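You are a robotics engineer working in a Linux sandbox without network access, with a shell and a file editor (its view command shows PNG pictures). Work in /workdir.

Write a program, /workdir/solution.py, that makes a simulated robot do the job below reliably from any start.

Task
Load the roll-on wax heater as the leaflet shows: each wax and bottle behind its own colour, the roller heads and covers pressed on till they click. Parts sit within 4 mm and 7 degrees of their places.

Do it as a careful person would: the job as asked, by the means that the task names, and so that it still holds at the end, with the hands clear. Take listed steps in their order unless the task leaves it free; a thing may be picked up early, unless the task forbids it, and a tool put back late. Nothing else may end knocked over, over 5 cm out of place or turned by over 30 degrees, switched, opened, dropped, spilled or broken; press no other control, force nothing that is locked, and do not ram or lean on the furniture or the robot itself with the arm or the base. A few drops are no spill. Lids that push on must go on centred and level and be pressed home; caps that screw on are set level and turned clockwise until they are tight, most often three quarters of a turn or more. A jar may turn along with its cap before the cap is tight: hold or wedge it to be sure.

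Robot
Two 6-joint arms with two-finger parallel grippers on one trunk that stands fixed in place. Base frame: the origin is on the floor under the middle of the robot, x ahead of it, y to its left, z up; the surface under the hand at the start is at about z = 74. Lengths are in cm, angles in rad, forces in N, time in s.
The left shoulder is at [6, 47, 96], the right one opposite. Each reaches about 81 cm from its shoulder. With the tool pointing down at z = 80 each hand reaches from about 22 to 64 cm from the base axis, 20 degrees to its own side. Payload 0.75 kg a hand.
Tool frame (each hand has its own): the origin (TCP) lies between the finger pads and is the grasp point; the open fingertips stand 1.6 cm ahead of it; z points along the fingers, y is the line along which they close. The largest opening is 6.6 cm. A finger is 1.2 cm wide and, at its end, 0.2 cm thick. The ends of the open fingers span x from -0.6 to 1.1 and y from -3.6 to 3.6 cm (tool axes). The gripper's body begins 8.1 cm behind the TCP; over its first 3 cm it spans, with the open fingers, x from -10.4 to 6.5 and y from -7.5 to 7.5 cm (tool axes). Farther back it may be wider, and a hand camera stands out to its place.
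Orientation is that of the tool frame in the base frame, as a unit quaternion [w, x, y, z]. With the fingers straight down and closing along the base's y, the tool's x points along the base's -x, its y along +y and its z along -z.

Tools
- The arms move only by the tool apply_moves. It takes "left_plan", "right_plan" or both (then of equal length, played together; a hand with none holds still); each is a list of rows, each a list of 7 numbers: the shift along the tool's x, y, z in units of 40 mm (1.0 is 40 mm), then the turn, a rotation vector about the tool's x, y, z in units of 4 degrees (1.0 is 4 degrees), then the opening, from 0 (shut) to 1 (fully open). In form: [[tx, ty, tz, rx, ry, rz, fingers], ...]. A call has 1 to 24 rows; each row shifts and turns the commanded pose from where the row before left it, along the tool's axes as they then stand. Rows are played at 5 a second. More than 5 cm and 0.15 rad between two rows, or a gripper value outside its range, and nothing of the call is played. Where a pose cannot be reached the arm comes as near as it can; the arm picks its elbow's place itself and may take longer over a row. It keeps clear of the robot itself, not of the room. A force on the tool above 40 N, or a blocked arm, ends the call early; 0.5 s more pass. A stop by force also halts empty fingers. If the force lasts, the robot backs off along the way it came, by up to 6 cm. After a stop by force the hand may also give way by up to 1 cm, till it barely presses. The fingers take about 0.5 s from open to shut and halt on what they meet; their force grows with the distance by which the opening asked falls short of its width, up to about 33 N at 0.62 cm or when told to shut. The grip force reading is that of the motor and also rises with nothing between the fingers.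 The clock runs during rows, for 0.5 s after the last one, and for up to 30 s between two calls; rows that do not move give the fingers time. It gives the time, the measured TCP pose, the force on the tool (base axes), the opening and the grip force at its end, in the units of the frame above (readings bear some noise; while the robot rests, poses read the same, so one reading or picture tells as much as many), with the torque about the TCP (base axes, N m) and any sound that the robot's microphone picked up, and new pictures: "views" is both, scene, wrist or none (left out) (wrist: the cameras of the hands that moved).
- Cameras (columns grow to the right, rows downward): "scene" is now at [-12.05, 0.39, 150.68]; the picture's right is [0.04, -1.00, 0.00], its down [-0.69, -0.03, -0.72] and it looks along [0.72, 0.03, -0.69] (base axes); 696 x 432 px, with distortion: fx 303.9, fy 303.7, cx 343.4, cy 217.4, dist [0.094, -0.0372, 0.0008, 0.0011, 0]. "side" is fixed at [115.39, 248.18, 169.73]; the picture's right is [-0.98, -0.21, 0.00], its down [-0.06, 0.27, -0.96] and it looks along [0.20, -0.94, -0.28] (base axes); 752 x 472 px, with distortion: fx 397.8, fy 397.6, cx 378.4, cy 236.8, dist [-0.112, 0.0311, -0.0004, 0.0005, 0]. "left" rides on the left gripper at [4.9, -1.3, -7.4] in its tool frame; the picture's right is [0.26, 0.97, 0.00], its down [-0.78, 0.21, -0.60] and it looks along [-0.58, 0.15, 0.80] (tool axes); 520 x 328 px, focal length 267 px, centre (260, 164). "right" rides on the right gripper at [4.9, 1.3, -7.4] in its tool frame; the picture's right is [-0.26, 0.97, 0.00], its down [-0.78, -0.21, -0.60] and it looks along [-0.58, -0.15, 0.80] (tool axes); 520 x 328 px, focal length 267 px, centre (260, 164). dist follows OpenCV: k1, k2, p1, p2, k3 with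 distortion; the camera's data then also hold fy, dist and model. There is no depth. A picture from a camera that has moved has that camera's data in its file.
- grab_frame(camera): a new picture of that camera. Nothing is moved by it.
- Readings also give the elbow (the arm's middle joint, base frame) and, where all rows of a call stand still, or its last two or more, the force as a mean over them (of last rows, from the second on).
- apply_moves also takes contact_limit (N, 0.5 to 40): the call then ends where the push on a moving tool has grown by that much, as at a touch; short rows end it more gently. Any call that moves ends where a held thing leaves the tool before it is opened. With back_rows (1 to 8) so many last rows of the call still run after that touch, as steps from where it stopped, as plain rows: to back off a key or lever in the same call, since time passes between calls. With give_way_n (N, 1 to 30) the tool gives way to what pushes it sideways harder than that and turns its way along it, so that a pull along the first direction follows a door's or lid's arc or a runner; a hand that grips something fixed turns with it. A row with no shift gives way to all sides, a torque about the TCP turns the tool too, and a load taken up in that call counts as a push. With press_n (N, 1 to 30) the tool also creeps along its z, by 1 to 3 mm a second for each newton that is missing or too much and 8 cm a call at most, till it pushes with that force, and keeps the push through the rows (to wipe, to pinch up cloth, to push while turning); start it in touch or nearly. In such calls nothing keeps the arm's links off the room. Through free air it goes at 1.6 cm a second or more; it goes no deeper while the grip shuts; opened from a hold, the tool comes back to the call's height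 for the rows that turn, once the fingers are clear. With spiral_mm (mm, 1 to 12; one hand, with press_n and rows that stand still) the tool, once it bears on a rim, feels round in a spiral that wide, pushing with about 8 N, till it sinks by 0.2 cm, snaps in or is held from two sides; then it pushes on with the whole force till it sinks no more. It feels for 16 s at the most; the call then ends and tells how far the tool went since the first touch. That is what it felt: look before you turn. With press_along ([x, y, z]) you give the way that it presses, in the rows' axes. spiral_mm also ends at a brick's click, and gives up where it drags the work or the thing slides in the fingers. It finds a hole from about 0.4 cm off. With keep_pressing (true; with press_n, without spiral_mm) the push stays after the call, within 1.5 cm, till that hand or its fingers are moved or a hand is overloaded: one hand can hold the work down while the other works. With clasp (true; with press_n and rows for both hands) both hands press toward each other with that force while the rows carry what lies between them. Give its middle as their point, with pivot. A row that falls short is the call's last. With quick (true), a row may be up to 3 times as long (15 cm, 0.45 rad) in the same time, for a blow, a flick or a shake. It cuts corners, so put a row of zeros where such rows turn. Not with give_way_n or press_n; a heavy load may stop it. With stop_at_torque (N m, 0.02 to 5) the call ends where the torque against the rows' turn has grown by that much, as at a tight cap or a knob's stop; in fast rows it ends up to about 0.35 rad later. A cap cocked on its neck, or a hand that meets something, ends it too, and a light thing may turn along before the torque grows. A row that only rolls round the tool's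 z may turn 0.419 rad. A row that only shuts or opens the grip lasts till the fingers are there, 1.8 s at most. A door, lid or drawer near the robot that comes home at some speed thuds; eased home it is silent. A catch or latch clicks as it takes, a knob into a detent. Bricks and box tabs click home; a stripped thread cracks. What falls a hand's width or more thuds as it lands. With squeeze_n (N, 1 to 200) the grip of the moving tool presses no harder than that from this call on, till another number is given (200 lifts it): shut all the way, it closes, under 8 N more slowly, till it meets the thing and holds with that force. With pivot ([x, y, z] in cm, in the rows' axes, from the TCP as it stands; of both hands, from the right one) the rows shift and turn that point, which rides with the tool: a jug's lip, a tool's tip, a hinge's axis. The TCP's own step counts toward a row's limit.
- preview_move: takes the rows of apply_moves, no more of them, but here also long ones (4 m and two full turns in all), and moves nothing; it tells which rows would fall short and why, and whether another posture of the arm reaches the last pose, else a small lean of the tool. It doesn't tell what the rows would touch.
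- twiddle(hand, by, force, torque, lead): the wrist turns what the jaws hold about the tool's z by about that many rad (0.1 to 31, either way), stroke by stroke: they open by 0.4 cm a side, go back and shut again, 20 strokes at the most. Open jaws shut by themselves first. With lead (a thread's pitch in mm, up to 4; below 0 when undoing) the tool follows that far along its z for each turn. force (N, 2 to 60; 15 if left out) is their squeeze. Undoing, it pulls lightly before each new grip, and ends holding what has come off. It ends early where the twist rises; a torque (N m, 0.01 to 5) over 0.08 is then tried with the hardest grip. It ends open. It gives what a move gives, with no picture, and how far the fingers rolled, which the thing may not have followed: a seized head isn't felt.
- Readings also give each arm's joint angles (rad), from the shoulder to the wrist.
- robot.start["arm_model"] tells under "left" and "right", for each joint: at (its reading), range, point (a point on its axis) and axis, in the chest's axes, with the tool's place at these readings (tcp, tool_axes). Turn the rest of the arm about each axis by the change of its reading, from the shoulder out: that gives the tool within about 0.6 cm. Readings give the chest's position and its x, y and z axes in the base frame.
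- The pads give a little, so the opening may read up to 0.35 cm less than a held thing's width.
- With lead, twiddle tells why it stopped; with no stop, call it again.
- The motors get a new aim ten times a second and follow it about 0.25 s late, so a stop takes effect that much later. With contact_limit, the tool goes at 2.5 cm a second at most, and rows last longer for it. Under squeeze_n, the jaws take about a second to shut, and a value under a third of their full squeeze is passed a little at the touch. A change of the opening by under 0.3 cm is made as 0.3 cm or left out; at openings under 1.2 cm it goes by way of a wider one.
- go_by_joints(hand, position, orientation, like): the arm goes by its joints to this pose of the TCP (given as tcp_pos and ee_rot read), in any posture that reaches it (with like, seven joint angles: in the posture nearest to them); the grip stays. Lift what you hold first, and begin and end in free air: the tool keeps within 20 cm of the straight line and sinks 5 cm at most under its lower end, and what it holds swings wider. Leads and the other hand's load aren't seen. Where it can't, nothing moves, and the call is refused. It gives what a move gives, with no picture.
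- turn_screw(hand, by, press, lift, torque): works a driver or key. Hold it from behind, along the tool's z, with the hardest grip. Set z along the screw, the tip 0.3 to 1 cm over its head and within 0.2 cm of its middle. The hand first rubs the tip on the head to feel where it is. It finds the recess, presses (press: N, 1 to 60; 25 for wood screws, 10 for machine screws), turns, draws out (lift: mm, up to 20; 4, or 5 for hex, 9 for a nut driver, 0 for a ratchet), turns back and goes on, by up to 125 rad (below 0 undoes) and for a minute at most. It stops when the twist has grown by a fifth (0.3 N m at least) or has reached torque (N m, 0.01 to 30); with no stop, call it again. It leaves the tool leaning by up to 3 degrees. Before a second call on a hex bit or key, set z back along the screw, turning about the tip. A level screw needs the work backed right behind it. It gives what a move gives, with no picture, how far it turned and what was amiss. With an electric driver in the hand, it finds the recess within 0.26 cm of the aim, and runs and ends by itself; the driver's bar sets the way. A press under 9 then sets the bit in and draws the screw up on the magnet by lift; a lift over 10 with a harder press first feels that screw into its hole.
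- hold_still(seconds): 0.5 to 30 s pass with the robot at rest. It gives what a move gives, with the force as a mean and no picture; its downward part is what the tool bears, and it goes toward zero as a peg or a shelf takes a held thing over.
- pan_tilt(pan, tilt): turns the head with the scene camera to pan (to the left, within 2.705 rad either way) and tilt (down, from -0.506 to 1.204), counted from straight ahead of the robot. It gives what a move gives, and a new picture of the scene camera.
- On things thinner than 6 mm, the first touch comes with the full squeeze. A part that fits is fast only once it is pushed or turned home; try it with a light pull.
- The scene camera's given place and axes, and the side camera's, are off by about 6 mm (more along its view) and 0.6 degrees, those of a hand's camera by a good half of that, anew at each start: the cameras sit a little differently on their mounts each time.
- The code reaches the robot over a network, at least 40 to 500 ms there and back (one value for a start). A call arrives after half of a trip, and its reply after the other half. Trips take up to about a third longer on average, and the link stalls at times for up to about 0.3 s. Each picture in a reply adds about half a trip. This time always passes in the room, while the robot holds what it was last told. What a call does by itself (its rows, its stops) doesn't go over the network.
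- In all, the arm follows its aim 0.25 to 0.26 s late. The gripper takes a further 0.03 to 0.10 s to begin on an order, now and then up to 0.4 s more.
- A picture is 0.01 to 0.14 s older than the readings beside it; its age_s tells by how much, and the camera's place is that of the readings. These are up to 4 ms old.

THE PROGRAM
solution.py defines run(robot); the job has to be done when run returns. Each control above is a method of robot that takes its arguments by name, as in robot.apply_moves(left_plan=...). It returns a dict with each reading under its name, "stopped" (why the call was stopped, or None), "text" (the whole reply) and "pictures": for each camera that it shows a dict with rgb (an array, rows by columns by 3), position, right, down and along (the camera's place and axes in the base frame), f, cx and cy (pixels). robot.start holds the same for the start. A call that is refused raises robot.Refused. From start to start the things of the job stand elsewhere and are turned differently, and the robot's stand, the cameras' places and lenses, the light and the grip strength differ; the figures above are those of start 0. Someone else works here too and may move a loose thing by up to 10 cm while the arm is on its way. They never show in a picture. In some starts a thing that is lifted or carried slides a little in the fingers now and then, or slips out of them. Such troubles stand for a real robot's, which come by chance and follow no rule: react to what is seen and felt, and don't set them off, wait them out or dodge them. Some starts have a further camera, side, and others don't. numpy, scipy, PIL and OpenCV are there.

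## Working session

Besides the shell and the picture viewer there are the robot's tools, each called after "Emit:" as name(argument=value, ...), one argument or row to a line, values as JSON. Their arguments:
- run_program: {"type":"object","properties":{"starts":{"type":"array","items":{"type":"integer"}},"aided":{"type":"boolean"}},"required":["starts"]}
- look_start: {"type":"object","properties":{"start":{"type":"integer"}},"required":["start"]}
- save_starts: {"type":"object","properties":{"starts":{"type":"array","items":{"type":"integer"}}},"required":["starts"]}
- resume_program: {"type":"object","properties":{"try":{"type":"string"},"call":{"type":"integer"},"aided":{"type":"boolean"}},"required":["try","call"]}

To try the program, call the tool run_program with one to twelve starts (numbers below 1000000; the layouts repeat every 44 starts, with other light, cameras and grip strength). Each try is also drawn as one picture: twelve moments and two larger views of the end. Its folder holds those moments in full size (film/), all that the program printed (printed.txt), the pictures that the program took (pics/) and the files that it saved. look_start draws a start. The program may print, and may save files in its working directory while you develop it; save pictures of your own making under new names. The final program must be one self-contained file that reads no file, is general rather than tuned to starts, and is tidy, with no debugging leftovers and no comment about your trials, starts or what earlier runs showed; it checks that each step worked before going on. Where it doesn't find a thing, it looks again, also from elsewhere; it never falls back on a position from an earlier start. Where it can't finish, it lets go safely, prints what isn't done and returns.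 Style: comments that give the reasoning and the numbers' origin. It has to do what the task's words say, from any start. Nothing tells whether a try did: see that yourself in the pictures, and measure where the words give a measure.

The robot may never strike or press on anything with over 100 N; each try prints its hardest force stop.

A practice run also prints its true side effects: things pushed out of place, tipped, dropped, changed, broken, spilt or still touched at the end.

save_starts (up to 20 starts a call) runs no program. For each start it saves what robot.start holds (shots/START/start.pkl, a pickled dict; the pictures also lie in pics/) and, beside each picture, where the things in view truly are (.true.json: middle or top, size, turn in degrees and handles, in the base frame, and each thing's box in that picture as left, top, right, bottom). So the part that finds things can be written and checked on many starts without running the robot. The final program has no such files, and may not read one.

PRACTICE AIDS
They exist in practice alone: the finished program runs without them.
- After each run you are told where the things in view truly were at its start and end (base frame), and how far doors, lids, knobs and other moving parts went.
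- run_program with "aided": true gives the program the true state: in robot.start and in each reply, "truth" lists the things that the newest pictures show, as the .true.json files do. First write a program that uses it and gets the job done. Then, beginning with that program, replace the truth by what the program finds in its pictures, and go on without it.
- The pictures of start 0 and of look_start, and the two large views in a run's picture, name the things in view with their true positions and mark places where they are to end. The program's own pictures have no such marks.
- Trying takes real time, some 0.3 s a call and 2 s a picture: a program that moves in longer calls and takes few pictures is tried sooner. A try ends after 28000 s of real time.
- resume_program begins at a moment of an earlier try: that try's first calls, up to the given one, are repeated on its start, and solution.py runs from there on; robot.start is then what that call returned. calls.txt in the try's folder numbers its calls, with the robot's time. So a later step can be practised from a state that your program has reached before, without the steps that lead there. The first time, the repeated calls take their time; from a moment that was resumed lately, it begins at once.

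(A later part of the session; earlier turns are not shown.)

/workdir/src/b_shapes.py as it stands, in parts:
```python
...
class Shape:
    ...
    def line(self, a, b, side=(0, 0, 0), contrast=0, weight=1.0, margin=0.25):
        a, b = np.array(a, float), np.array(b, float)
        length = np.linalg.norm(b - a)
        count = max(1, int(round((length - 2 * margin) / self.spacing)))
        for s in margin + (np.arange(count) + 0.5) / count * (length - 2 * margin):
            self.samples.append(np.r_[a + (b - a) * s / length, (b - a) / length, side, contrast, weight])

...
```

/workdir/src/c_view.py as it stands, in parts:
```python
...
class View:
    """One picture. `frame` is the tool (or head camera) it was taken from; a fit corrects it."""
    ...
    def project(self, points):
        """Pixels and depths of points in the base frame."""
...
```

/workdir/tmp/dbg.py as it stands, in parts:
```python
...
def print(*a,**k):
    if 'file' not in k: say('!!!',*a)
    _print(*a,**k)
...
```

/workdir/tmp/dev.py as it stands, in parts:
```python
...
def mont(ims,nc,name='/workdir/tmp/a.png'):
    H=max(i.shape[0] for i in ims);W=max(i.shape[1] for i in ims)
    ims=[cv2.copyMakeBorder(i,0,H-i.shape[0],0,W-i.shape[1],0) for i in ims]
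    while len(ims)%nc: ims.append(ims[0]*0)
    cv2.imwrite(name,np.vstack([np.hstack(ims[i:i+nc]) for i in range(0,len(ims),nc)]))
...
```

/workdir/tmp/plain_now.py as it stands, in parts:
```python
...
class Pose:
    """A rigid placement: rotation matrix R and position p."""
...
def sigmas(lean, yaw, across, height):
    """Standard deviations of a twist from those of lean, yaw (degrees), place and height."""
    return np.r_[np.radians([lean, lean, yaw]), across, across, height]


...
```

```bash
cd /workdir; cat src/h_take.py; cat src/e_eye.py
```

```text
class Grip:
    """How a hand is to take a part: the tool's pose in the part's frame, and the part's width there.

    The fingers open by `spare` a side. `hold` is the part's pose in the tool once they have shut."""

    def __init__(self, hand, tool, width, spare=0.9, hold=None):
        self.hand, self.tool, self.width = hand, tool, width
        self.opening, self.hold = min(width + 2 * spare, WIDEST), hold or tool.inverse()

    def like(self, other):
        """Whether the two close along the same line of the part, the same way round."""
        return other is None or self.hold.R[1] @ other.hold.R[1] > 0.99


class Taker(Docker):
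    """Picks parts up, and stands those on the table that cannot go to their seats as they are."""
    TILTS = (0, -10, 10, -18, 18, -25, 25, -32, 32)

    def setting(self, hand, seat, hold, spare=12, yaws=None):
        """How to turn a part that is held like this on its seat: (cost, yaw), or None.

        The readings' error in that posture may not be known yet, hence the `spare` degrees."""
        place, options = self.place_of(seat), []
        for yaw in yaws or seat.kind.yaws:
            tool = place * standing(0, 0, 0, yaw) * hold.inverse()
            if all(hand.reaches(tool.shifted(height * EZ), spare) for height in (0, max(seat.kind.entry + 3, seat.kind.over + 2))):
                beside = [body for body in self.loaded if not (seat.below and body is seat.below.part)]
                room = gap(hand.bodies(tool, seat.kind.opening)[:2], [*beside, self.PLINTH], 2.0)
                if room > 0.5:
                    # The gripper's long side is best turned away from the other hand, which watches.
                    options.append((8 * (2 - room) + 2 * abs(hand.joints(tool)[5]) + 2 * hand.side * tool.R[1, 0], yaw))
        return min(options, default=None)

    def elbow_room(self, part, grip):
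        """How far, up to 1 cm, the hand stays from other things as it comes in for this grip.

        The arm refuses to come within a centimetre of the robot's plinth, so that counts as nearer."""
        tool = part.pose * grip.tool
        way = [grip.hand.bodies(tool.shifted(-back * tool.R[:, 2]), grip.opening) for back in (0, 3, 7)]
        return min(gap(way[0] + way[1], self.things(part), 1), gap(sum(way, []), [self.PLINTH], 2) - 1)

    def qualms(self, hand, tool):
        """The cost of a grip for each time that one within 3 cm and 12 degrees of it has failed."""
        misses = [tool.twist_from(pose) for other, pose in self.failures if other is hand]
        return 20 * sum(np.linalg.norm(m[3:]) < 3 and np.linalg.norm(m[:3]) < np.radians(12) for m in misses)

    def plan(self, seat, part, before=None):
        """The plainest grip in which a hand can bring a standing part to the seat, or None.

        A tilt about the line of closing brings the wrist nearer at no cost. A tip across that
        line tips the part as the fingers shut, so it is kept for what is out of reach otherwise."""
        kind, options, best = seat.kind, [], (np.inf, None)
        tips = [0] if kind.shape.round else [0, -6, 6, -12, 12, -17, 17, -22, 22, -27, 27]
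        for hand, yaw, tilt, tip in itertools.product([before.hand] if before else self.hands, kind.yaws, self.TILTS, tips):
            grip = Grip(hand, kind.grip(yaw, tilt, tip), kind.thickness, hold=kind.grip(yaw, tilt).inverse())
            tool = part.pose * grip.tool
            if part.pose.lean < 12 and grip.like(before) and hand.reaches(tool, 5):
                cost = abs(tilt) + 1.5 * abs(tip) + 2 * abs(hand.joints(tool)[5])
                options.append((cost + self.qualms(hand, tool), grip))
        for cost, grip in sorted(options, key=lambda o: o[0]):
            if cost > best[0]:
                break
            room = self.elbow_room(part, grip)
            setting = room > 0.3 and self.setting(grip.hand, seat, grip.hold)
            if setting and cost + setting[0] + 30 * (1 - room) < best[0]:
                best = (cost + setting[0] + 30 * (1 - room), grip)
        return best[1]

    @staticmethod
    def turns_left(shape, R):
        """How many quarter turns about a line of closing a part in this attitude is from standing."""
        if abs(R[2, 2]) > 0.7:
            return 0 if R[2, 2] > 0 else 2
        return 1 if shape.size[np.argmin(np.abs(R[2, :2]))] < WIDEST - 0.5 else 1.9

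    def headroom(self, tool):
        """How far the gripper's body, which begins 8.1 cm behind the TCP, is above the trays' rims."""
        points = gripper_shape(WIDEST).hull
        return tool.carry(points[points[:, 2] < -8])[:, 2].min() - self.RIMS

    def benches(self, hand):
        """Bare table: in the 40 cm wide aisle that the dock came from, and nearer than the trays."""
        return [np.array([x, y, TABLE]) for x, y in (
            (42, self.aisle + 13 * hand.side), (42, self.aisle), (29, 29 * hand.side), (29, 39 * hand.side))]

    def awkwardness(self, part, pose):
        """What it would cost to stand a part up from this pose, coming from over its top end.

        The gripper can lean 36 degrees with its long side down, and 57 with its camera down."""
        if pose.lean < 45:
            return 0
        # A cover on its broad side has to go by way of its narrow one, so it is rolled instead.
        end = 0 if part.shape.clear and abs(pose.R[2, 1]) > 0.7 else 2
        heading, cost = turn(EZ, np.degrees(np.arctan2(*pose.R[1::-1, end]))), 0
        for R in (turn(EY, 36) @ DOWN, turn(EY, 57) @ turn(EZ, 180) @ DOWN):
            tool = Pose(Body(part.shape, pose).middle, heading @ R)
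            cost += min([2 * max(20 - hand.leeway(tool), 0) for hand in self.hands if hand.reaches(tool, 4)
                         and gap(hand.bodies(tool, WIDEST)[:2], self.things(part), 2) == 2], default=60)
        return cost

    def landing(self, hand, part, hold):
        """Where to put down a part that is held like this: (cost, its pose there), or None.

        A squat part need not be turned all the way: from 28 degrees it falls upright by itself.
        If the grip allows no attitude of rest, the part is put down as it hangs from an upright tool."""
        shape, options, best = part.shape, [], (np.inf, None)
        leaning = [turn(EX, lean) for lean in (-28, 28) if shape.size[2] < 1.3 * shape.size[1]]
        rests = [R @ turn(EZ, end) for R in shape.rests + leaning for end in range(0, 360, 90 if shape.round else 180)]
        for R, cost in [*zip(rests, itertools.repeat(0)), (DOWN @ hold.R, 600)]:
            tool = shape.resting(R, self.HOME.p) * hold.inverse()
            tilt, headroom = 180 - tool.lean, self.headroom(tool)
            if abs(tool.R[2, 1]) > 0.26 or tilt > 92 or headroom < 0.3:
                continue
            cost += 150 * self.turns_left(shape, R) + 30 * (0.7 < R[2, 2] < 0.99) + tilt ** 2 / 200 + 10 * max(2 - headroom, 0)
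            for (rank, bench), yaw in itertools.product(enumerate(self.benches(hand)), range(0, 360, 30)):
                pose = shape.resting(turn(EZ, yaw) @ R, bench)
                leeway = min(hand.leeway((pose * hold.inverse()).shifted(height * EZ)) for height in (0, 6))
                # A standing part gains nothing by coming back to where it was.
                idle = part.pose.lean < 30 and np.linalg.norm(bench - part.pose.p) < 6
                if leeway > 3:
                    options.append((cost + 4 * rank + 2 * max(20 - leeway, 0) + 40 * idle, pose))
        for cost, pose in sorted(options, key=lambda o: o[0]):
            if cost >= best[0]:
                break
            cost += self.awkwardness(part, pose)
            if cost < best[0] and gap([Body(shape, pose)], self.things(part), 3.5) == 3.5 \
                    and gap(hand.bodies(pose * hold.inverse(), WIDEST)[:2], [*self.things(part), self.PLINTH], 2) == 2:
                best = (cost, pose)
        return best[1] and best

    @staticmethod
    def grasps(part, axis, R):
        """Where a tool that is turned like this in a part's frame can shut along one of its axes:
        (cost, width, TCP). Among close neighbours it comes less far down, or takes it near an end."""
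        shape = part.shape
        length, shoulder = shape.size[0], shape.blocks[0, 5]
        if shape.size[axis] > WIDEST - 0.6:
            # A hand piece is too long for the fingers, but the collar on its shoulders is not.
            # Their last 1.4 cm come down beside it, up against the shoulders.
            lead = min(R[2] @ corner for z in (1.7, 0.3) for corner in finger_corners(0, 1, z))
            point = (0, 0.5 * part.pose.R[2, 1] - R[1] @ (0.35, 0, 1.7), shoulder - lead)
            return [(40 + 40 * max(R[2, 2], -0.4), (length + 5.8) / 2, point)] if not shape.clear and R[2, 2] < 0.15 else []
        points = [(0, (0, 0, shoulder / 2)), (2, (0, 0, 0.8 * shoulder)), (12, (0, 0, shoulder - 0.4))]
        if part.pose.lean < 30 and not shape.round:
            points += [(cost + 10, (x, 0, z)) for cost, (_, _, z) in points for x in (0.9 - length / 2, length / 2 - 0.9)]
        return [(cost, shape.size[axis], np.where(np.arange(3) == axis, shape.size[2] / 2 * EZ, point) - R @ (0.35, 0, 1.1))
                for cost, point in points]

    def plan_move(self, part, before=None):
        """The grip that brings a part to a bench nearest to standing, however it lies; or None."""
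        shape, options, tried, best = part.shape, [], set(), (np.inf, None)
        for axis, sign, tilt in itertools.product(range(2 + shape.clear), (1, -1), range(-60, 61, 6)):
            closing = sign * part.pose.R[:, axis]
            if abs(closing[2]) > 0.5:
                continue
            ahead = turn(closing, tilt) @ unit(closing * closing[2] - EZ)
            R = np.c_[np.cross(closing, ahead), closing, ahead]
            for cost, width, point in self.grasps(part, axis, part.pose.R.T @ R):
                tool = Pose(part.pose.carry(point), R)
                tool = tool.shifted(max(TABLE + 0.5 - (tool.p + fingertip(R, width + 1))[2], 0) * EZ)
                for hand, spare in itertools.product([before.hand] if before else self.hands, (0.9, 0.45)):
                    grip = Grip(hand, part.pose.inverse() * tool, width, spare)
                    if grip.like(before) and all(hand.reaches(tool.shifted(-back * ahead), 1 if before else 4) for back in (0, 5)):
                        options.append((cost + tilt ** 2 / 170 + 50 * (width + 1.6 - grip.opening) + 2 * self.qualms(hand, tool), grip))
        for cost, grip in sorted(options, key=lambda o: o[0]):
            # No single turn gains more than a quarter.
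            if cost + 150 * np.ceil(max(self.turns_left(shape, part.pose.R) - 1, 0)) > best[0]:
                break
            # Of the grips that differ only in where they take hold, the plainest that has room will do.
            key = (grip.hand, *grip.tool.R.round(2).flat)
            room = key not in tried and self.headroom(part.pose * grip.tool) > 0.3 and self.elbow_room(part, grip)
            if room > 0.1 and (before or grip.hand.reaches(self.lookout(part, grip))):
                tried.add(key)
                landing = self.landing(grip.hand, part, grip.hold)
                if landing and cost + landing[0] + 30 * (1 - room) < best[0]:
                    best = (cost + landing[0] + 30 * (1 - room), grip)
        return best[1]

    @staticmethod
    def way_back(tool, top):
        """The shift back along the tool's axis that brings the fingertips to the height `top`."""
        return (top - (tool.p + fingertip(tool.R))[2]) / abs(tool.R[2, 2]) * -tool.R[:, 2]

    def lookout(self, part, grip):
        """The first look at a part is from above all loose things, in case one has been moved."""
        tool = part.pose * grip.tool
        way = self.way_back(tool, max(TRAY + 13, part.corners[:, 2].max() + 2.5))
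        return self.raised(grip.hand, tool.shifted(way * min(1, 14 / np.linalg.norm(way))), 2.5)

    def seize(self, part, grip, plan):
        """Picks a part up. `plan` renews the grip for what its camera shows."""
        hand, tool = grip.hand, part.pose * grip.tool
        if gap(hand.bodies(tool), self.other(hand).bodies(), 8) < 8:
            self.park(self.other(hand))
        hand.fingers = 1
        self.confirm(hand, self.travel(hand, self.lookout(part, grip), views="wrist"), part)
        for attempt in range(5):
            grip = plan(grip)
            if grip is None:
                raise Trouble("the part is out of reach or hemmed in")
            # The next ones are from where the fingertips are 1 cm above its top.
            tool = part.pose * grip.tool
            way = self.way_back(tool, part.corners[:, 2].max() + 1)
            self.confirm(hand, hand.settle(tool.shifted(way), tool.R[:, 2], views="wrist"), part)
            tool = part.pose * grip.tool
            miss = tool.shifted(way).twist_from(hand.pose)
            if np.linalg.norm(miss[3:]) < min(0.7, 0.2 + (grip.opening - grip.width) / 3 + 0.1 * attempt) \
                    and np.linalg.norm(miss[:3]) < np.radians(3 + attempt) and hand.reaches(tool, -2):
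                break
        else:
            raise Trouble("the hand did not come to rest over the part")
        hand.fingers, hand.across, hand.hold = grip.opening / WIDEST, grip.width, grip.hold
        # Near the table a fingertip may come down on a tray's rim; it is then deep enough.
        if hand.meets(tool.shifted(0.7 * way), tool, stride=1.0, contact_limit=14) and hand.pose.p[2] > tool.p[2] + 0.9:
            raise Trouble("the fingers met something on their way down")
        tip = abs((grip.hold * grip.tool).R[2, 1])
        if tip > 0.01:
            # The hand tips the part about its foot, loosely, so that the foot stays on the tray.
            # The outstretched arm sinks as it turns back, by some 6 % of the grip's height.
            hand.fingers = (grip.width + 0.35) / WIDEST
            foot = part.pose.p + (grip.width / 2 * tip + 0.06 * grip.tool.p[2]) * EZ
            hand.go(Pose(foot - tool.R @ hand.hold.p, tool.R), stride=0.5, squeeze_n=4)
        hand.grip(0, squeeze_n=200)
        if not hand.grips:
            part.astray = True
            raise Trouble(f"the fingers missed the part (opening {hand.width:.1f} cm)")
        self.loose.remove(part)
        hand.held = part
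        hand.go(self.raised(hand, hand.pose, 2.5), stride=1.5)
        self.check_grip(hand)

    def check_grip(self, hand):
        if not hand.grips:
            raise Trouble(f"the part has left the fingers (opening {hand.width:.1f} cm)")

    def set_down(self, hand):
        """Puts the held part on a bench, upright if the grip allows; it is then to be looked at anew."""
        part = hand.held
        landing = self.landing(hand, part, hand.hold)
        if landing is None:
            raise Trouble("there is no place to put the part down")

        def tool(height):
            return landing[1].shifted(height * EZ) * hand.hold.inverse()

        self.park(self.other(hand))
        self.carry(hand, self.raised(hand, tool(0), 2.5))
        self.check_grip(hand)
        hand.settle(tool(1.5), -EZ)
        hand.meets(tool(-0.6), stride=0.5, contact_limit=8)
        hand.grip(WIDEST)
        hand.held, part.pose, part.astray = None, landing[1], True
        self.loose.append(part)
        hand.go(self.raised(hand, hand.pulled_in(hand.pose.shifted(-3 * hand.pose.R[:, 2] + EZ)), 2.5), stride=1.0)

    def take(self, seat):
        """Picks up a part for this seat and gives the hand, or None if none is to be had.

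        A part that has fallen or is hemmed in, or else a neighbour of it, is first moved to a bench."""
        for _ in range(6):
            self.find_strays(seat.kind.shape)
            parts = sorted((body for body in self.loose if body.shape is seat.kind.shape), key=lambda b: b.pose.p[0])
            # One that lies askew in the seat has to go first.
            parts = [body for body in parts if np.linalg.norm((body.middle - self.place_of(seat).p)[:2]) < 3] or parts
            neighbours = [body for body in self.loose if body not in parts and gap([body], parts, 3) < 3]
            ways = [(part, partial(self.plan, seat, part), True) for part in parts] \
                + [(part, partial(self.plan_move, part), False) for part in parts + neighbours]
            for part, plan, ready in ways:
                if grip := plan():
                    break
            else:
                return None
            tool = part.pose * grip.tool
            try:
                self.seize(part, grip, plan)
            except Trouble:
                self.failures.append((grip.hand, tool))
                raise
            if ready:
                return grip.hand
            self.set_down(grip.hand)
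        return None


# ------------------------------------------------------------------- hands
class Hand(Arm):
    """An arm with its camera and with what it holds (`hold` is that part's pose in the tool)."""
    FOREARM = block_shape((7, 7, 33))

    def __init__(self, robot, name):
        super().__init__(robot, name)
        self.mount = self.held = self.hold = self.across = None

    @property
    def grips(self):
        """Whether the opening is the width `across` the part; the pads give by up to 0.35 cm."""
        return -0.5 < self.width - self.across < 0.25 and self.width < WIDEST - 0.1

    def calibrate(self, picture):
        """Finds how the camera really sits on the hand, from the outline of the open fingers."""
        view = View(picture, self.read, sigmas(0.4, 0.4, 0.35, 0.5))
        view.prior, view.mount, results = view.mount, Pose(), []
        fingers = Body(finger_outline(), Pose())
        # The camera is 9 cm from the fingers: 3 mm along its view shift each of them by 3 pixels.
        for depth in np.linspace(-1.2, 1.2, 9):
            view.frame = view.prior.shifted(depth * view.prior.R[:, 2])
            lock(view, [fingers], reach=1.2, rolls=[0])
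            fit([view], [fingers], blurs=(2, 1.3, 0.8))
            results.append((fingers.support, view.frame))
        self.mount = max(results, key=lambda r: r[0])[1]

    def view(self, reply=None):
        """The hand camera's picture in a reply, or a new one."""
        picture = (reply or self.robot.grab_frame(camera=self.name))["pictures"][self.name]
        # The readings are off by degrees, but they place the TCP to 2 or 3 mm.
        view = View(picture, self.read, sigmas(3, 3, 0.25, 0.25))
        view.mount, view.watching = self.mount, False
        view.frame, view.prior = self.pose, Pose(self.read.p, self.pose.R)
        covered = sum(view.patch(view.frame.carry([c for z in (1.7, -5) for c in finger_corners(self.width, side, z)]))
                      for side in (-1, 1))
        view.free = cv2.dilate(covered, np.ones((7, 7), np.uint8)) == 0
        return view

    def facing(self, target):
        """The azimuth from the shoulder to a point."""
        return np.degrees(np.arctan2(*(target - self.shoulder)[1::-1]))

    def aimed(self, target, azimuth, elevation, distance, below=0):
        """The pose whose camera looks at the target toward this azimuth, from this far above.

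        The target then lies `below` degrees from the picture's middle, away from the fingers."""
        ray = turn(EZ, azimuth) @ turn(EY, elevation) @ EX
        # The camera's axis is tipped 36 degrees from the tool's z. It sits to one side: a nearly
        # level ray passes midway between the fingers if it is turned by 9 degrees.
        aside = 9 * self.side * (elevation < 50)
        R = turn(EZ, azimuth - aside) @ turn(EY, elevation - below - 54) @ DOWN
        return Pose(target - distance * ray - R @ self.mount.p, R)

    def bodies(self, pose=None, width=None):
        """The gripper, the forearm and what is held, as they stand now or would at this pose."""
        pose = pose or self.pose
        q = self.joints(pose)
        fore = Rotation.from_euler("ZY", [q[0], q[1] + q[2]]).as_matrix()
        bodies = [Body(gripper_shape(round(width or self.width, 1)), pose),
                  Body(self.FOREARM, Pose(self.wrist(pose) - self.fore * fore[:, 2], fore))]
        return bodies + ([Body(self.held.shape, pose * self.hold)] if self.held else [])
```

```bash
cd /workdir; cat src/d_arm.py; grep -n "AREA" src/*.py; cat tmp/rp.py
```

```text
# -------------------------------------------------------------------- arms
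DOWN = np.diag([-1.0, 1.0, -1.0])
WIDEST = 6.6


class Trouble(Exception):
    """A step did not go as it should."""


class Contact(Trouble):
    """A move was ended by the force on the tool."""


class Arm:
    """One arm. Poses given to it are true ones; it allows for the errors of its readings.

    Joints, in rad: waist, upper arm from the vertical, bend of the elbow, forearm roll, wrist
    pitch, tool roll. The last three meet in one point, so the joints follow in closed form."""
    # The ranges of robot.start["arm_model"] with a margin. Below 25 degrees of bend the elbow is
    # too near its full stretch, and below 20 degrees of pitch the two rolls fall in line.
    LOWEST = np.radians([-120, -60, 25, -165, 20, -168])
    HIGHEST = np.radians([120, 78, 150, 165, 122, 168])
    # Friction holds each joint this far short of its command (rad, going down and going up),
    # and the motors give way by this stiffness (N cm per rad). Both are read off the readings.
    LAG = np.array([[-2, -14, -7, -3, -3, -4], [2, 7, 6, 3, 4, 4]]) / 1000
    STIFFNESS = np.array([60, 240, 220, 25, 110, 10]) * 100.0
    # The longest step of a row (cm, rad): within the limits of apply_moves, and gentle to a load.
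    STRIDE, SWING = 3.0, 0.12

    def __init__(self, robot, name):
        self.robot, self.name = robot, name
        self.side = 1 if name == "left" else -1
        model = robot.start["arm_model"][name]
        points = np.array(model["point"] + [model["tcp"]]) + robot.start["chest position"]
        self.shoulder = points[1]
        self.upper, self.fore, self.hand = np.linalg.norm(np.diff(points[[1, 3, 5, 7]], axis=0), axis=1)
        self.note(robot.start)
        self.command = self.aim = self.read
        self.fingers, self.clicked = 1.0, False
        self.lag, self.trim, self.trimmed = np.zeros(6), np.zeros(6), 0
        self.error = (np.zeros(3), np.eye(3))
        self.errors = [(self.joints(self.read), self.error)]

    def note(self, reply):
        w, x, y, z = reply[self.name + "_ee_rot"]
        self.read = Pose(reply[self.name + "_tcp_pos"], Rotation.from_quat([x, y, z, w]).as_matrix())
        self.width = reply[self.name + "_opening"]
        self.force = np.array(reply[self.name + "_force"], float)

    def wrist(self, pose):
        return pose.p - self.hand * pose.R[:, 2]

    def joints(self, pose):
        way = self.wrist(pose) - self.shoulder
        span = np.linalg.norm(way)
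        waist, slope = np.arctan2(way[1], way[0]), np.arccos(way[2] / span)
        upper, fore = (slope + s * np.arccos(min((a * a + span * span - b * b) / (2 * a * span), 1))
                       for s, a, b in ((-1, self.upper, self.fore), (1, self.fore, self.upper)))
        wrist = Rotation.from_euler("ZY", [waist, fore]).inv() * Rotation.from_matrix(pose.R)
        return np.r_[waist, upper, fore - upper, wrist.as_euler("ZYZ")]

    def forward(self, q):
        """The tool's pose at these joints, and how its twist follows from their changes."""
        upper, fore = Rotation.from_euler("ZY", [[q[0], q[1]], [q[0], q[1] + q[2]]]).as_matrix()
        R = fore @ Rotation.from_euler("ZYZ", q[3:]).as_matrix()
        elbow = self.shoulder + self.upper * upper[:, 2]
        wrist = elbow + self.fore * fore[:, 2]
        tool = Pose(wrist + self.hand * R[:, 2], R)
        axes = np.array([EZ, upper[:, 1], upper[:, 1], fore[:, 2], fore @ (-np.sin(q[3]), np.cos(q[3]), 0), R[:, 2]])
        levers = tool.p - np.array([self.shoulder, self.shoulder, elbow, wrist, wrist, wrist])
        return tool, np.c_[axes, np.cross(axes, levers)].T

    def leeway(self, pose):
        """How many degrees are left at this true pose to the joint that is nearest to its limit."""
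        q = self.joints(self.as_read(pose))
        return np.degrees(np.minimum(q - self.LOWEST, self.HIGHEST - q).min())

    def reaches(self, pose, spare=0.0):
        return self.leeway(pose) > spare

    def nearest(self, pose):
        """This true pose, with each joint brought into its range."""
        return self.as_true(self.forward(np.clip(self.joints(self.as_read(pose)), self.LOWEST, self.HIGHEST))[0])

    def recalled(self, pose):
        """The readings' error (shift, turn in tool axes) as seen in the likest posture; newer wins."""
        q = self.joints(pose)
        ages = np.arange(len(self.errors))[::-1]
        gaps = [np.linalg.norm(q - known) for known, _ in self.errors] + 0.15 * ages / (ages + 5.0)
        return self.errors[np.argmin(gaps)][1]

    def learn(self, view):
        """Keeps the error of the readings that a fitted picture of this hand shows."""
        self.error = (view.frame.p - view.read.p, view.read.R.T @ view.frame.R)
        self.errors.append((self.joints(view.read), self.error))

    def as_true(self, pose):
        return Pose(pose.p + self.error[0], pose.R @ self.error[1])

    def as_read(self, pose, error=None):
        shift, twist = error or self.error
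        return Pose(pose.p - shift, pose.R @ twist.T)

    @property
    def pose(self):
        return self.as_true(self.read)

    def between(self, a, b, stride):
        """Poses from a to b. The wrist goes straight, which keeps it within reach; the tool turns
        as it would by even steps of the joints, which keeps those within their ranges."""
        qa, qb, wa, wb = self.joints(a), self.joints(b), self.wrist(a), self.wrist(b)
        turning = np.linalg.norm(b.twist_from(a)[:3]) > 0.5 or np.abs(qb - qa).max() > 2.5
        for count in range(1, 200):
            poses = [a]
            for s in np.arange(1, count + 1) / count:
                R = self.forward(qa + s * (qb - qa))[0].R if turning else a.moved(s * b.twist_from(a)).R
                poses.append(Pose(wa + s * (wb - wa) + self.hand * R[:, 2], R))
            steps = np.array([n.twist_from(m) for m, n in zip(poses, poses[1:])])
            if np.all(np.linalg.norm(steps.reshape(-1, 2, 3), axis=2) <= (self.SWING, stride)):
                return poses[1:]

    def play(self, commands, still=0, **options):
        """Commands these poses row by row and rests for `still` rows. Gives the last reply."""
        path = [self.command, *commands]
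        path += path[-1:] * still
        rows = [[*map(float, np.r_[step.p, np.degrees(rotvec(step.R))] / 4), float(self.fingers)]
                for step in (a.inverse() * b for a, b in itertools.pairwise(path))]
        self.command, views = path[-1], options.pop("views", "none")
        for first in range(0, len(rows), 24):
            reply = self.robot.apply_moves(**{self.name + "_plan": rows[first:first + 24]}, **options,
                                           views=views if first + 24 >= len(rows) else "none")
            self.note(reply)
            self.clicked |= any(word in str(reply.get("heard")) for word in ("snap", "click"))
            if reply["stopped"] or "out of reach" in reply["text"]:
                why = reply["stopped"] or "out of reach"
                # A call that ends early leaves the command where the tool is, or level with it on its way.
                self.command = self.aim = self.read
                row = re.search(r"row (\d+).*on the row's line", why)
                if row and commands:
                    last = min(first + int(row[1]), len(commands))
                    way = unit(path[last].p - path[last - 1].p)
                    self.command = path[last].shifted(way * (way @ (self.read.p - path[last].p)))
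                raise (Contact if "force" in why else Trouble)(f"the {self.name} arm: {why.split(';')[0]}")
        return reply

    def catch_up(self):
        """In free air the tool rests within 1.5 cm and 2.5 degrees of its aim. If it is farther off,
        a stop has left the command elsewhere than was thought."""
        miss = self.read.twist_from(self.aim)
        if np.linalg.norm(miss[:3]) > np.radians(2.5) or np.linalg.norm(miss[3:]) > 1.5:
            self.command, self.aim = self.command.moved(miss), self.read

    def lead(self, start, aim, push=(0, 0, 0)):
        """The command that brings the tool from `start` to `aim` against the joints' friction,
        and there pushes with the force `push` (N, base axes).

        A joint with less than one step of its encoder to go (1.5 mrad) keeps its present lead."""
        q = self.joints(aim)
        way = q - self.joints(start)
        self.lag = np.select([way < -0.0015, way > 0.0015], self.LAG, self.lag)
        give = self.forward(q)[1][3:].T @ push / self.STIFFNESS
        return self.forward(q + self.lag + give)[0].moved(self.trim)

    def go(self, *poses, stride=STRIDE, push=(0, 0, 0), **options):
        """Moves through these true poses, to within a few millimetres."""
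        aims = [self.as_read(pose) for pose in poses]
        if not all(self.reaches(pose, -4) for pose in poses):
            raise Trouble(f"a pose is beyond the {self.name} arm's reach")
        if np.linalg.norm(aims[-1].p - self.read.p) > 15:
            self.trim, self.trimmed = np.zeros(6), 0
        commands = [self.command]
        for aim in aims:
            start = ([self.aim] + self.between(self.aim, aim, stride))[-2]
            commands += self.between(commands[-1], self.lead(start, aim, push), stride)
            self.aim = aim
        return self.play(commands[1:], still=1, **options)

    def meets(self, *poses, **options):
        """Moves like `go`; gives whether a force ended the move."""
        try:
            self.go(*poses, **options)
        except Contact:
            return True
        return False

    def run_up(self, pose, heading):
        """Poses by which every joint comes to `pose` from the side that it leaves behind when the
        tool goes on along `heading`. So its friction and its play act alike each time."""
        q = self.joints(pose)
        onward = np.r_[np.sign(self.joints(pose.shifted(heading)) - q)[:5], 1]
        back = self.forward(q - onward * (0.004, 0.016, 0.012, 0.005, 0.006, 0.025))[0]
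        return back, back, pose

    def settle(self, pose, heading, **options):
        """Comes to a pose in free air, and trims away the mean of the misses so far.

        Each call ends about 1 mm and 0.3 degrees off by chance, so a later miss counts for less."""
        reply = self.go(*self.run_up(pose, heading), stride=1.0, **options)
        self.trim = self.trim + self.aim.twist_from(self.read) / (self.trimmed + 1.3)
        self.trimmed = min(self.trimmed + 1, 2)
        return reply

    def steady(self, pose):
        """Settles twice from above at a new place, where earlier misses count for little."""
        self.trimmed = 0
        for _ in range(2):
            self.settle(pose, -EZ)

    def feel_round(self):
        """Presses down and lets the robot's spiral search take the held part from a rim into its hole."""
        # A search that has found the hole ends as a stop.
        with suppress(Trouble):
            self.play([], still=2, press_n=9, spiral_mm=4, press_along=list(map(float, -self.pose.R[2])))
            # One that runs out of time leaves the command aside, where it has last led the tool.
            aside = self.read.twist_from(self.aim) * (1, 1, 1, 1, 1, 0)
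            self.command, self.aim = self.command.moved(aside), self.aim.moved(aside)

    def pulled_in(self, pose):
        """The pose, shifted level toward the shoulder as far as the arm's length asks."""
        for _ in range(40):
            if self.joints(self.as_read(pose))[2] > self.LOWEST[2] + 0.05:
                break
            pose = pose.shifted(0.5 * unit((self.shoulder - self.wrist(pose)) * (1, 1, 0)))
        return pose

    def grip(self, width, **options):
        """Sets the opening (cm) and waits for the fingers."""
        self.fingers = np.clip(width / WIDEST, 0, 1)
        return self.play([], still=3, **options)
src/b_parts.py:6:AREA = np.array([[19, -58, 70], [76, 60, 80]])
src/c_seek.py:13:    shifts = shifts[np.all((centre + shifts >= AREA[0]) & (centre + shifts <= AREA[1]), axis=1)]
src/c_view.py:42:                                     (small.width, small.height), interpolation=cv2.INTER_AREA)
exec(open('/workdir/tmp/dev.py').read())
def replay(run,seat):
    W,log=restored(run,seat)
    t,S=eval(open(f'/workdir/runs/{run}/state_{seat}.txt').read())
    idx=[i for i,r in enumerate(log) if r.get('time')==t]
    class Replay:
        def __init__(s): s.i=idx[-1]+1 if idx else 0; s.Refused=Exception
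        def __getattr__(s,n):
            def f(**k):
                while log[s.i]['call']!=n: s.i+=1
                r=log[s.i]; s.i+=1; s.last=r; return r
            return f
    W.robot=Replay()
    for h in W.hands: h.robot=W.robot
    return W,log
oldv=Hand.view
def v(h,r=None):
    h.lastview=oldv(h,r); return h.lastview
Hand.view=v
def f2(v): return '['+' '.join('%.2f'%x for x in np.ravel(v))+']'
def tw(t): return 'r'+f2(np.degrees(t[:3]))+' p'+f2(t[3:])
def seat_of(W,name): return [x for x in W.seats if x.name==name.replace('_',' ')][0]
```

```bash
cd /workdir; cat tmp/dev.py; python3 - <<'E'
import json,glob
for s in range(0,40,1):
    f=sorted(glob.glob(f'shots/{s}/pics/*.true.json'))
    seen={}
    for x in f:
        d=json.load(open(x))
        things=d if isinstance(d,list) else d.get('things',d)
        for t in things:
            seen[t['name']]=t
    if s==0: print(list(seen))
    for n,t in seen.items():
        if 'leaflet' in n or 'tray' in n: print(s,n,{k:v for k,v in t.items() if k not in('name','box')}, end=' | ')
    print()
E
```

```text
import pickle,json,sys,time,glob
for f in ('a_geom','b_shapes','b_parts','c_view','c_seek','d_arm','e_eye','f_table','g_survey','h_dock','h_take','i_load','j_job','spy'): exec(open(f'/workdir/{"tmp" if f=="spy" else "src"}/{f}.py').read())
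def tool(r,h):
    q=r[h+'_ee_rot']; return Pose(r[h+'_tcp_pos'],Rotation.from_quat([*q[1:],q[0]]).as_matrix())
def draw(view,bodies,sc=3,crop=None,flip=True,text='',gamma=.8,screens=()):
    im=cv2.resize((255*(view.rgb[:,:,::-1]/255.)**gamma).astype('u1'),None,fx=sc,fy=sc,interpolation=cv2.INTER_CUBIC)
    for b in bodies:
        t=Trace(view,b,[*bodies,*screens])
        if not len(t): continue
        t.search(3); w=t.misfit(.7)[2]
        for p,a,k in zip(t.pixels,t.along,w):
            p=(p+.5)*sc-.5
            cv2.line(im,tuple(((p-a*2)*8).astype(int)),tuple(((p+a*2)*8).astype(int)),(0,255,255) if k>.5 else (0,0,255),1,cv2.LINE_AA,3)
    if flip: im=im[::-1,::-1]
    if crop: x,y,w,h=[int(c*sc) for c in crop]; im=im[y:y+h,x:x+w]
    im=np.ascontiguousarray(im); cv2.putText(im,text,(5,20),0,.6,(0,255,255),1)
    return im
def mont(ims,nc,name='/workdir/tmp/a.png'):
    H=max(i.shape[0] for i in ims);W=max(i.shape[1] for i in ims)
    ims=[cv2.copyMakeBorder(i,0,H-i.shape[0],0,W-i.shape[1],0) for i in ims]
    while len(ims)%nc: ims.append(ims[0]*0)
    cv2.imwrite(name,np.vstack([np.hstack(ims[i:i+nc]) for i in range(0,len(ims),nc)]))
def truth_of(s):
    T={}
    for f in glob.glob(f'/workdir/shots/{s}/pics/*.true.json'):
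        for t in json.load(open(f))['things']: T[(t['name'],tuple(t['centre']))]=t
    return list(T.values())
class Dummy:
    def __init__(s,start): s.start=start
def sweep_views(s,run='008'):
    st=pickle.load(open(f'/workdir/shots/{s}/start.pkl','rb')); rob=Dummy(st)
    H={n:Hand(rob,n) for n in ('left','right')}
    for n,h in H.items(): h.calibrate(st['pictures'][n])
    V=[];T={}
    for r in pickle.load(open(f'/workdir/runs/{run}_start{s}/log.pkl','rb')):
        for n in r.get('pictures',{}):
            H[n].note(r); V.append(H[n].view(r))
            for t in r.get('truth',[]): T[(t['name'],tuple(np.round(t['centre'][:2],0)))]=t
    return H,V,list(T.values())
def true_bodies(T):
    B=[]
    for t in T:
        if shape_of(t['name']):
            b=Body(shape_of(t['name']),standing(*t['centre'][:2],t['foot_top_z'][0],t['yaw'])); b.name=t['name']; B.append(b)
    return B
def restored(run,seat):
    src=open('/workdir/tmp/dbg.py').read(); a=src.index('def restore('); b=src.index('STATE=None')
    g=dict(globals(),JOB=globals().get('Job',Loader)); exec(src[a:b],g)
    t,S=eval(open(f'/workdir/runs/{run}/state_{seat}.txt').read())
    log=load_log(run)
    st=pickle.load(open('/workdir/shots/0/start.pkl','rb'))
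    r=[r for r in log if r.get('time')==t][-1]
    return g['restore'](Dummy(dict(st,**{k:v for k,v in r.items() if k!='pictures'})),S),log
def load_log(run):
    f=open(f'/workdir/runs/{run}/log.pkl','rb'); L=[]
    while True:
        try: x=pickle.load(f)
        except Exception: return L
        if isinstance(x,list): return x
        L.append(x)
['wax heater dock', 'wax hand piece', 'honey wax cartridge', 'rose wax cartridge', 'aloe wax cartridge', 'wax cleanser bottle', 'wax oil bottle', 'roller head', 'heater cover', 'heater tray']
0 heater tray {'centre': [52.1, 26.4, 74.6], 'size': [23.0, 29.0, 1.2], 'yaw': -86.0, 'tilt': 0, 'foot_top_z': [74.0, 75.2]} | 
1 wax tray {'centre': [54.5, -38.5, 74.6], 'size': [23.0, 29.0, 1.2], 'yaw': -90.0, 'tilt': 0, 'foot_top_z': [74.0, 75.2]} | 

3 heater tray {'centre': [52.4, 31.3, 74.6], 'size': [23.0, 29.0, 1.2], 'yaw': -87.0, 'tilt': 0, 'foot_top_z': [74.0, 75.2]} | 
4 wax tray {'centre': [54.2, -28.2, 74.6], 'size': [23.0, 29.0, 1.2], 'yaw': -89.0, 'tilt': 0, 'foot_top_z': [74.0, 75.2]} | 

6 wax tray {'centre': [54.5, -28.5, 74.6], 'size': [23.0, 29.0, 1.2], 'yaw': -90.0, 'tilt': 0, 'foot_top_z': [74.0, 75.2]} | 
7 wax tray {'centre': [54.5, -28.5, 74.6], 'size': [23.0, 29.0, 1.2], 'yaw': -90.0, 'tilt': 0, 'foot_top_z': [74.0, 75.2]} | 
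8 heater tray {'centre': [52.6, 31.2, 74.6], 'size': [23.0, 29.0, 1.2], 'yaw': -84.0, 'tilt': 0, 'foot_top_z': [74.0, 75.2]} | 
9 heater tray {'centre': [54.5, 36.5, 74.6], 'size': [23.0, 29.0, 1.2], 'yaw': -90.0, 'tilt': 0, 'foot_top_z': [74.0, 75.2]} | 
10 heater tray {'centre': [56.3, 36.7, 74.6], 'size': [23.0, 29.0, 1.2], 'yaw': -89.0, 'tilt': 0, 'foot_top_z': [74.0, 75.2]} | 
11 wax tray {'centre': [59.5, -23.5, 74.6], 'size': [23.0, 29.0, 1.2], 'yaw': -90.0, 'tilt': 0, 'foot_top_z': [74.0, 75.2]} | 
12 heater tray {'centre': [54.5, 26.5, 74.6], 'size': [23.0, 29.0, 1.2], 'yaw': -90.0, 'tilt': 0, 'foot_top_z': [74.0, 75.2]} | 
13 heater tray {'centre': [59.5, 31.5, 74.6], 'size': [23.0, 29.0, 1.2], 'yaw': -90.0, 'tilt': 0, 'foot_top_z': [74.0, 75.2]} | 
14 wax tray {'centre': [54.5, -18.5, 74.6], 'size': [23.0, 29.0, 1.2], 'yaw': -90.0, 'tilt': 0, 'foot_top_z': [74.0, 75.2]} | 
15 heater tray {'centre': [49.7, 36.7, 74.6], 'size': [23.0, 29.0, 1.2], 'yaw': -86.0, 'tilt': 0, 'foot_top_z': [74.0, 75.2]} | 
16 heater tray {'centre': [50.5, 36.5, 74.6], 'size': [23.0, 29.0, 1.2], 'yaw': -88.0, 'tilt': 0, 'foot_top_z': [74.0, 75.2]} | 
17 wax tray {'centre': [57.9, -33.8, 74.6], 'size': [23.0, 29.0, 1.2], 'yaw': -87.0, 'tilt': 0, 'foot_top_z': [74.0, 75.2]} | 
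18 heater tray {'centre': [59.5, 36.5, 74.6], 'size': [23.0, 29.0, 1.2], 'yaw': -90.0, 'tilt': 0, 'foot_top_z': [74.0, 75.2]} | 
19 wax tray {'centre': [54.5, -38.5, 74.6], 'size': [23.0, 29.0, 1.2], 'yaw': -90.0, 'tilt': 0, 'foot_top_z': [74.0, 75.2]} | 
20 heater tray {'centre': [52.1, 26.5, 74.6], 'size': [23.0, 29.0, 1.2], 'yaw': -89.0, 'tilt': 0, 'foot_top_z': [74.0, 75.2]} | 
21 wax tray {'centre': [52.8, -28.1, 74.6], 'size': [23.0, 29.0, 1.2], 'yaw': -89.0, 'tilt': 0, 'foot_top_z': [74.0, 75.2]} | 
22 heater tray {'centre': [54.5, 36.5, 74.6], 'size': [23.0, 29.0, 1.2], 'yaw': -90.0, 'tilt': 0, 'foot_top_z': [74.0, 75.2]} | 
23 heater tray {'centre': [54.5, 31.5, 74.6], 'size': [23.0, 29.0, 1.2], 'yaw': -90.0, 'tilt': 0, 'foot_top_z': [74.0, 75.2]} | 
24 heater tray {'centre': [52.6, 27.0, 74.6], 'size': [23.0, 29.0, 1.2], 'yaw': -95.0, 'tilt': 0, 'foot_top_z': [74.0, 75.2]} | 

26 wax tray {'centre': [54.6, -18.4, 74.6], 'size': [23.0, 29.0, 1.2], 'yaw': -90.0, 'tilt': 0, 'foot_top_z': [74.0, 75.2]} | 
27 wax tray {'centre': [54.5, -28.5, 74.6], 'size': [23.0, 29.0, 1.2], 'yaw': -90.0, 'tilt': 0, 'foot_top_z': [74.0, 75.2]} | 
28 wax tray {'centre': [54.5, -38.5, 74.6], 'size': [23.0, 29.0, 1.2], 'yaw': -90.0, 'tilt': 0, 'foot_top_z': [74.0, 75.2]} | 
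29 heater tray {'centre': [54.5, 36.5, 74.6], 'size': [23.0, 29.0, 1.2], 'yaw': -90.0, 'tilt': 0, 'foot_top_z': [74.0, 75.2]} | 
30 wax tray {'centre': [54.6, -32.7, 74.6], 'size': [23.0, 29.0, 1.2], 'yaw': -99.0, 'tilt': 0, 'foot_top_z': [74.0, 75.2]} | 
31 heater tray {'centre': [59.8, 36.6, 74.6], 'size': [23.0, 29.0, 1.2], 'yaw': -92.0, 'tilt': 0, 'foot_top_z': [74.0, 75.2]} | 
32 heater tray {'centre': [54.3, 46.6, 74.6], 'size': [23.0, 29.0, 1.2], 'yaw': -85.0, 'tilt': 0, 'foot_top_z': [74.0, 75.2]} | 
33 heater tray {'centre': [60.1, 36.8, 74.6], 'size': [23.0, 29.0, 1.2], 'yaw': -90.0, 'tilt': 0, 'foot_top_z': [74.0, 75.2]} | 
34 wax tray {'centre': [49.5, -18.1, 74.6], 'size': [23.0, 29.0, 1.2], 'yaw': -93.0, 'tilt': 0, 'foot_top_z': [74.0, 75.2]} | 
35 heater tray {'centre': [54.5, 36.5, 74.6], 'size': [23.0, 29.0, 1.2], 'yaw': -90.0, 'tilt': 0, 'foot_top_z': [74.0, 75.2]} | 
36 heater tray {'centre': [52.8, 31.7, 74.6], 'size': [23.0, 29.0, 1.2], 'yaw': -92.0, 'tilt': 0, 'foot_top_z': [74.0, 75.2]} | 
37 heater tray {'centre': [51.1, 31.7, 74.6], 'size': [23.0, 29.0, 1.2], 'yaw': -88.0, 'tilt': 0, 'foot_top_z': [74.0, 75.2]} | 
38 heater tray {'centre': [57.2, 41.8, 74.6], 'size': [23.0, 29.0, 1.2], 'yaw': -90.0, 'tilt': 0, 'foot_top_z': [74.0, 75.2]} | 
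39 heater tray {'centre': [54.5, 36.5, 74.6], 'size': [23.0, 29.0, 1.2], 'yaw': -90.0, 'tilt': 0, 'foot_top_z': [74.0, 75.2]} | 
```

```bash
cd /workdir; sed -n 1,40p src/b_parts.py; ls runs/039*; cat runs/039*/debug.txt | tail -60 | cut -c1-200
```

```text
# ------------------------------------------------------------------- parts
# All sizes were measured by fitting these models to close pictures from the hand cameras.
TABLE, TRAY = 74.0, 74.4
AREA = np.array([[19, -58, 70], [76, 60, 80]])
WAXES = ("honey", "rose", "aloe")
PLATE, RIM, FLOOR = 1.35, 3.35, 0.55
SOCKETS = {"honey": (-8.0, 0.76), "rose": (0.0, 0.76), "aloe": (8.0, 0.76)}
RINGS = {"blue": (-14.6, 0.76), "purple": (14.6, 0.76)}


def dock_shape(load=()):
    """The dock, as one with the shapes that stand on it at the given places."""
    s = Shape((34.5, 9.8, RIM))
    for shape, foot in load:
        if not shape.clear:
            s.include(shape, foot)
    s.block((34.2, 9.5), 0, PLATE - 0.1)
    s.rectangle((34.4, 9.7), PLATE - 0.1, contrast=1, weight=0.3, margin=0.8)
    outer, inner, chamfer = (7.57, 4.92), (6.56, 3.97), (6.96, 4.25)
    for colour, at in SOCKETS.items():
        s.walls(outer, inner, PLATE, RIM - 0.25, at)
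        s.walls(outer, chamfer, PLATE, RIM, at)
        s.rectangle(outer, PLATE, at, contrast=-1)
        s.rectangle(outer, RIM, at, weight=0.7)
        s.uprights(outer, PLATE, RIM, at, weight=0.7)
        s.rectangle(inner, PLATE, at, contrast=1)
        s.rectangle(chamfer, RIM, at, weight=0.3)
        s.rectangle((6.57, 2.18), PLATE, (at[0], -3.2), margin=0.4)
        s.paint(colour, at[0] + np.linspace(-2.8, 2.8, 5), (-4.0, -2.4), [PLATE])
    for colour, at in RINGS.items():
        s.cylinder(2.03, PLATE, RIM, at)
        s.circle(2.03, PLATE, at, contrast=-1)
        s.circle(2.03, RIM, at, weight=0.7)
        s.rectangle((3.56, 2.18), PLATE, (at[0], -3.2), margin=0.4)
        s.paint(colour, at[0] + np.array([-1.4, -1.2, 1.2, 1.4]), (-3.8, -2.6), [PLATE])
    return s.finish()


calls.txt
debug.txt
ex01.jpg
ex01.pkl
ex02.jpg
ex02.pkl
ex03.jpg
ex03.pkl
ex04.jpg
ex04.pkl
ex05.jpg
ex05.pkl
film
film.png
log.pkl
m0047.jpg
m0056.jpg
m0063.jpg
m0072.jpg
pics
printed.txt
solution.py
state_honey_cover.txt
state_rose_cover.txt
#0 SEAT rose cover t 894.3 cpu 1
  #0 seize plan left [47.22 31.20 77.17] lean 0 tool tilt 12 w 3.8/5.6 true [46.6, 31.0, 77.4] tilt 0 yaw -87.0
  #1 confirm True r[0.02 0.03 -2.82] p[-0.81 0.54 -0.07] err [0.01 -0.02 0.19] [-2.26 3.42 2.28]
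  #2 confirm True r[-0.05 0.04 -0.10] p[0.21 -0.43 0.01] err [-0.00 -0.00 -0.25] [-2.63 3.78 2.30]
  #3 confirm True r[-0.10 -0.03 0.07] p[-0.10 -0.06 0.01] err [0.00 -0.00 -0.10] [-1.11 3.35 2.28]
      #6 l miss r[0.15 0.33 0.15] p[-0.17 0.10 -0.41] F [0.00 0.50 -4.40] w 3.69 
      #8 l miss r[0.30 -0.19 -0.02] p[-0.13 0.35 -0.37] F [-3.50 3.20 0.00] w 3.69 
  #9 TROUBLE the left arm: stopped in row 7 (left hand): the held thing left the tool 
!!! rose cover: the left arm: stopped in row 7 (left hand): the held thing left the tool
      #10 l miss r[0.00 0.00 0.00] p[0.00 0.00 0.01] F [-1.00 1.70 -0.50] w 0.0 
  #16-18 inspect [60.69 -2.27 77.10] lean 1 sc 0.63 -> None true [60.5, -3.0, 76.9] tilt 0 yaw -13.0
  #19-21 inspect [36.98 -3.65 77.40] lean 90 sc 0.55 -> None true [28.9, -8.3, 86.2] tilt 0 yaw -90.0
  #22-24 inspect [71.35 23.21 76.11] lean 90 sc 0.50 -> None true [53.5, 31.5, 77.4] tilt 0 yaw -92.0
  #28-30 inspect [40.99 -7.53 76.09] lean 90 sc 0.52 -> None true [28.9, -8.3, 86.2] tilt 0 yaw -90.0
  #32-34 inspect [71.72 13.02 77.40] lean 90 sc 0.51 -> [72.08 13.70 77.24] lean 1 sup 0.70 true [60.5, -3.0, 76.9] tilt 0 yaw -13.0
  #34 seize plan left [53.32 31.62 77.13] lean 0 tool tilt 0 w 3.8/5.6 true [53.5, 31.5, 77.4] tilt 0 yaw -92.0
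  #35 confirm True r[-0.02 0.01 -0.99] p[0.03 0.90 0.01] err [-0.00 -0.02 -0.06] [-2.30 7.61 2.29]
  #36 confirm True r[0.01 0.00 0.03] p[0.21 -0.69 0.04] err [0.00 -0.00 -0.25] [-2.62 5.18 2.30]
  #37 confirm True r[-0.00 -0.01 0.74] p[-0.23 0.01 0.02] err [0.00 -0.00 -0.12] [0.20 5.18 2.24]
      #40 l miss r[0.16 0.17 0.23] p[-0.12 0.08 -0.25] F [1.20 -0.30 -2.90] w 3.69 
      #42 l miss r[0.21 -1.80 0.10] p[0.09 -0.07 0.71] F [-2.60 1.70 1.20] w 3.69 
      #43 l miss r[0.37 -1.89 0.24] p[-0.28 -0.03 0.44] F [-2.80 5.50 -1.50] w 3.69 
   #47 v3 mid [0.21 0.73 20.33] foot [0.09 0.86 17.41] yaw 1.2 lean 3.5 sup 0.68/139 true mid [0.20 0.90 20.50] yaw 2 tilt 3 | chg r[1.87 -0.49 0.48] p[0.03 0.14 0.07]
      #48 l miss r[0.70 -1.85 0.35] p[0.00 0.00 0.25] F [-1.70 3.60 -1.30] w 3.69 
      #49 l miss r[0.20 -0.55 -0.28] p[0.15 0.00 0.08] F [-2.10 2.60 -0.50] w 3.69 
      #50 l miss r[0.20 -0.22 -0.20] p[0.09 0.10 -0.07] F [0.20 -1.90 1.00] w 3.69 
      #51 l miss r[-0.20 -0.30 -0.10] p[0.07 0.08 0.30] F [0.60 -0.70 1.60] w 3.69 
      #52 l miss r[0.14 -0.14 0.05] p[0.05 0.06 -0.04] F [0.60 -0.60 1.80] w 3.69 
   #56 v3 mid [-0.27 0.86 17.96] foot [-0.35 0.79 15.04] yaw -0.0 lean 2.2 sup 0.60/140 true mid [-0.30 0.90 18.10] yaw 1 tilt 2 | chg r[0.78 1.07 0.22] p[0.01 0.06 0.09]
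      #57 l miss r[-0.10 0.17 -0.27] p[-0.05 -0.20 0.00] F [1.00 -1.50 1.60] w 3.69 
      #58 l miss r[-0.18 0.09 -0.19] p[-0.04 -0.13 -0.05] F [-0.10 0.00 1.50] w 3.69 
      #59 l miss r[0.48 0.25 -0.06] p[-0.07 0.05 -0.21] F [-1.80 2.20 -0.10] w 3.69 
   #63 v3 mid [-0.06 0.69 13.27] foot [-0.06 0.63 10.34] yaw -0.0 lean 1.2 sup 0.63/149 true mid [-0.20 0.70 13.30] yaw 0 tilt 1 | chg r[0.12 2.69 0.68] p[-0.14 0.02 0.32]
      #64 l miss r[-0.25 -0.37 -0.02] p[0.09 -0.02 0.25] F [0.60 -1.20 2.00] w 3.69 
      #65 l miss r[-0.09 -0.21 -0.03] p[0.05 -0.03 -0.06] F [0.50 -1.70 6.20] w 3.69 
      #66 l miss r[-0.01 -0.13 -0.04] p[0.04 -0.05 -0.17] F [-1.20 1.10 13.30] w 3.69 {'heard': 'snap'}
      #67 l miss r[0.07 -0.05 -0.04] p[0.04 -0.05 0.01] F [-0.70 1.20 4.50] w 3.69 
      #68 l miss r[0.39 -0.05 -0.21] p[0.14 0.17 -0.31] F [-0.30 2.20 1.00] w 5.59 
   #72 v2 mid [-0.06 0.69 12.11] foot [-0.07 0.69 9.18] yaw 0.3 lean 0.2 sup 0.61/126 true mid [-0.10 0.80 12.20] yaw 0 tilt 0 | chg r[0.25 -0.04 0.06] p[-0.02 0.07 -0.04]
#72 SEAT honey cover t 1150.1 cpu 79
!!! honey cover: no such part is in sight and within reach
```

```bash
cd /workdir; cat > tmp/t90.py <<'E'
exec(open('/workdir/tmp/dev.py').read())
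ims=[]
for s in (0,4,9,11,14,17,19,26,32,33,34,38):
    st=pickle.load(open(f'shots/{s}/start.pkl','rb'))
    p=st['pictures'].get('scene')
    if p is None: continue
    v=View(p,Pose(p['position']),sigmas(.6,.6,.6,.6))
    xs=np.arange(100,15,-.25); ys=np.arange(65,-65,-.25)
    X,Y=np.meshgrid(xs,ys,indexing='ij')
    P=np.c_[X.ravel(),Y.ravel(),np.full(X.size,74.)]
    px=v.project(P)
    px=px[0] if isinstance(px,tuple) else px
    m=np.float32(px[:,:2]).reshape(*X.shape,2)
    im=cv2.remap(np.ascontiguousarray(p['rgb'][:,:,::-1]),m,None,cv2.INTER_CUBIC)
    for x in (60,70,80,90): cv2.line(im,(0,int((100-x)*4)),(im.shape[1],int((100-x)*4)),(0,255,255),1); cv2.putText(im,str(x),(2,int((100-x)*4)),0,.4,(0,255,255),1)
    cv2.line(im,(260,0),(260,340),(0,255,255),1)
    cv2.putText(im,str(s),(30,20),0,.6,(0,0,255),2)
    ims.append(im)
mont(ims,3)
E
python3 tmp/t90.py
```

```text
(no output)
```

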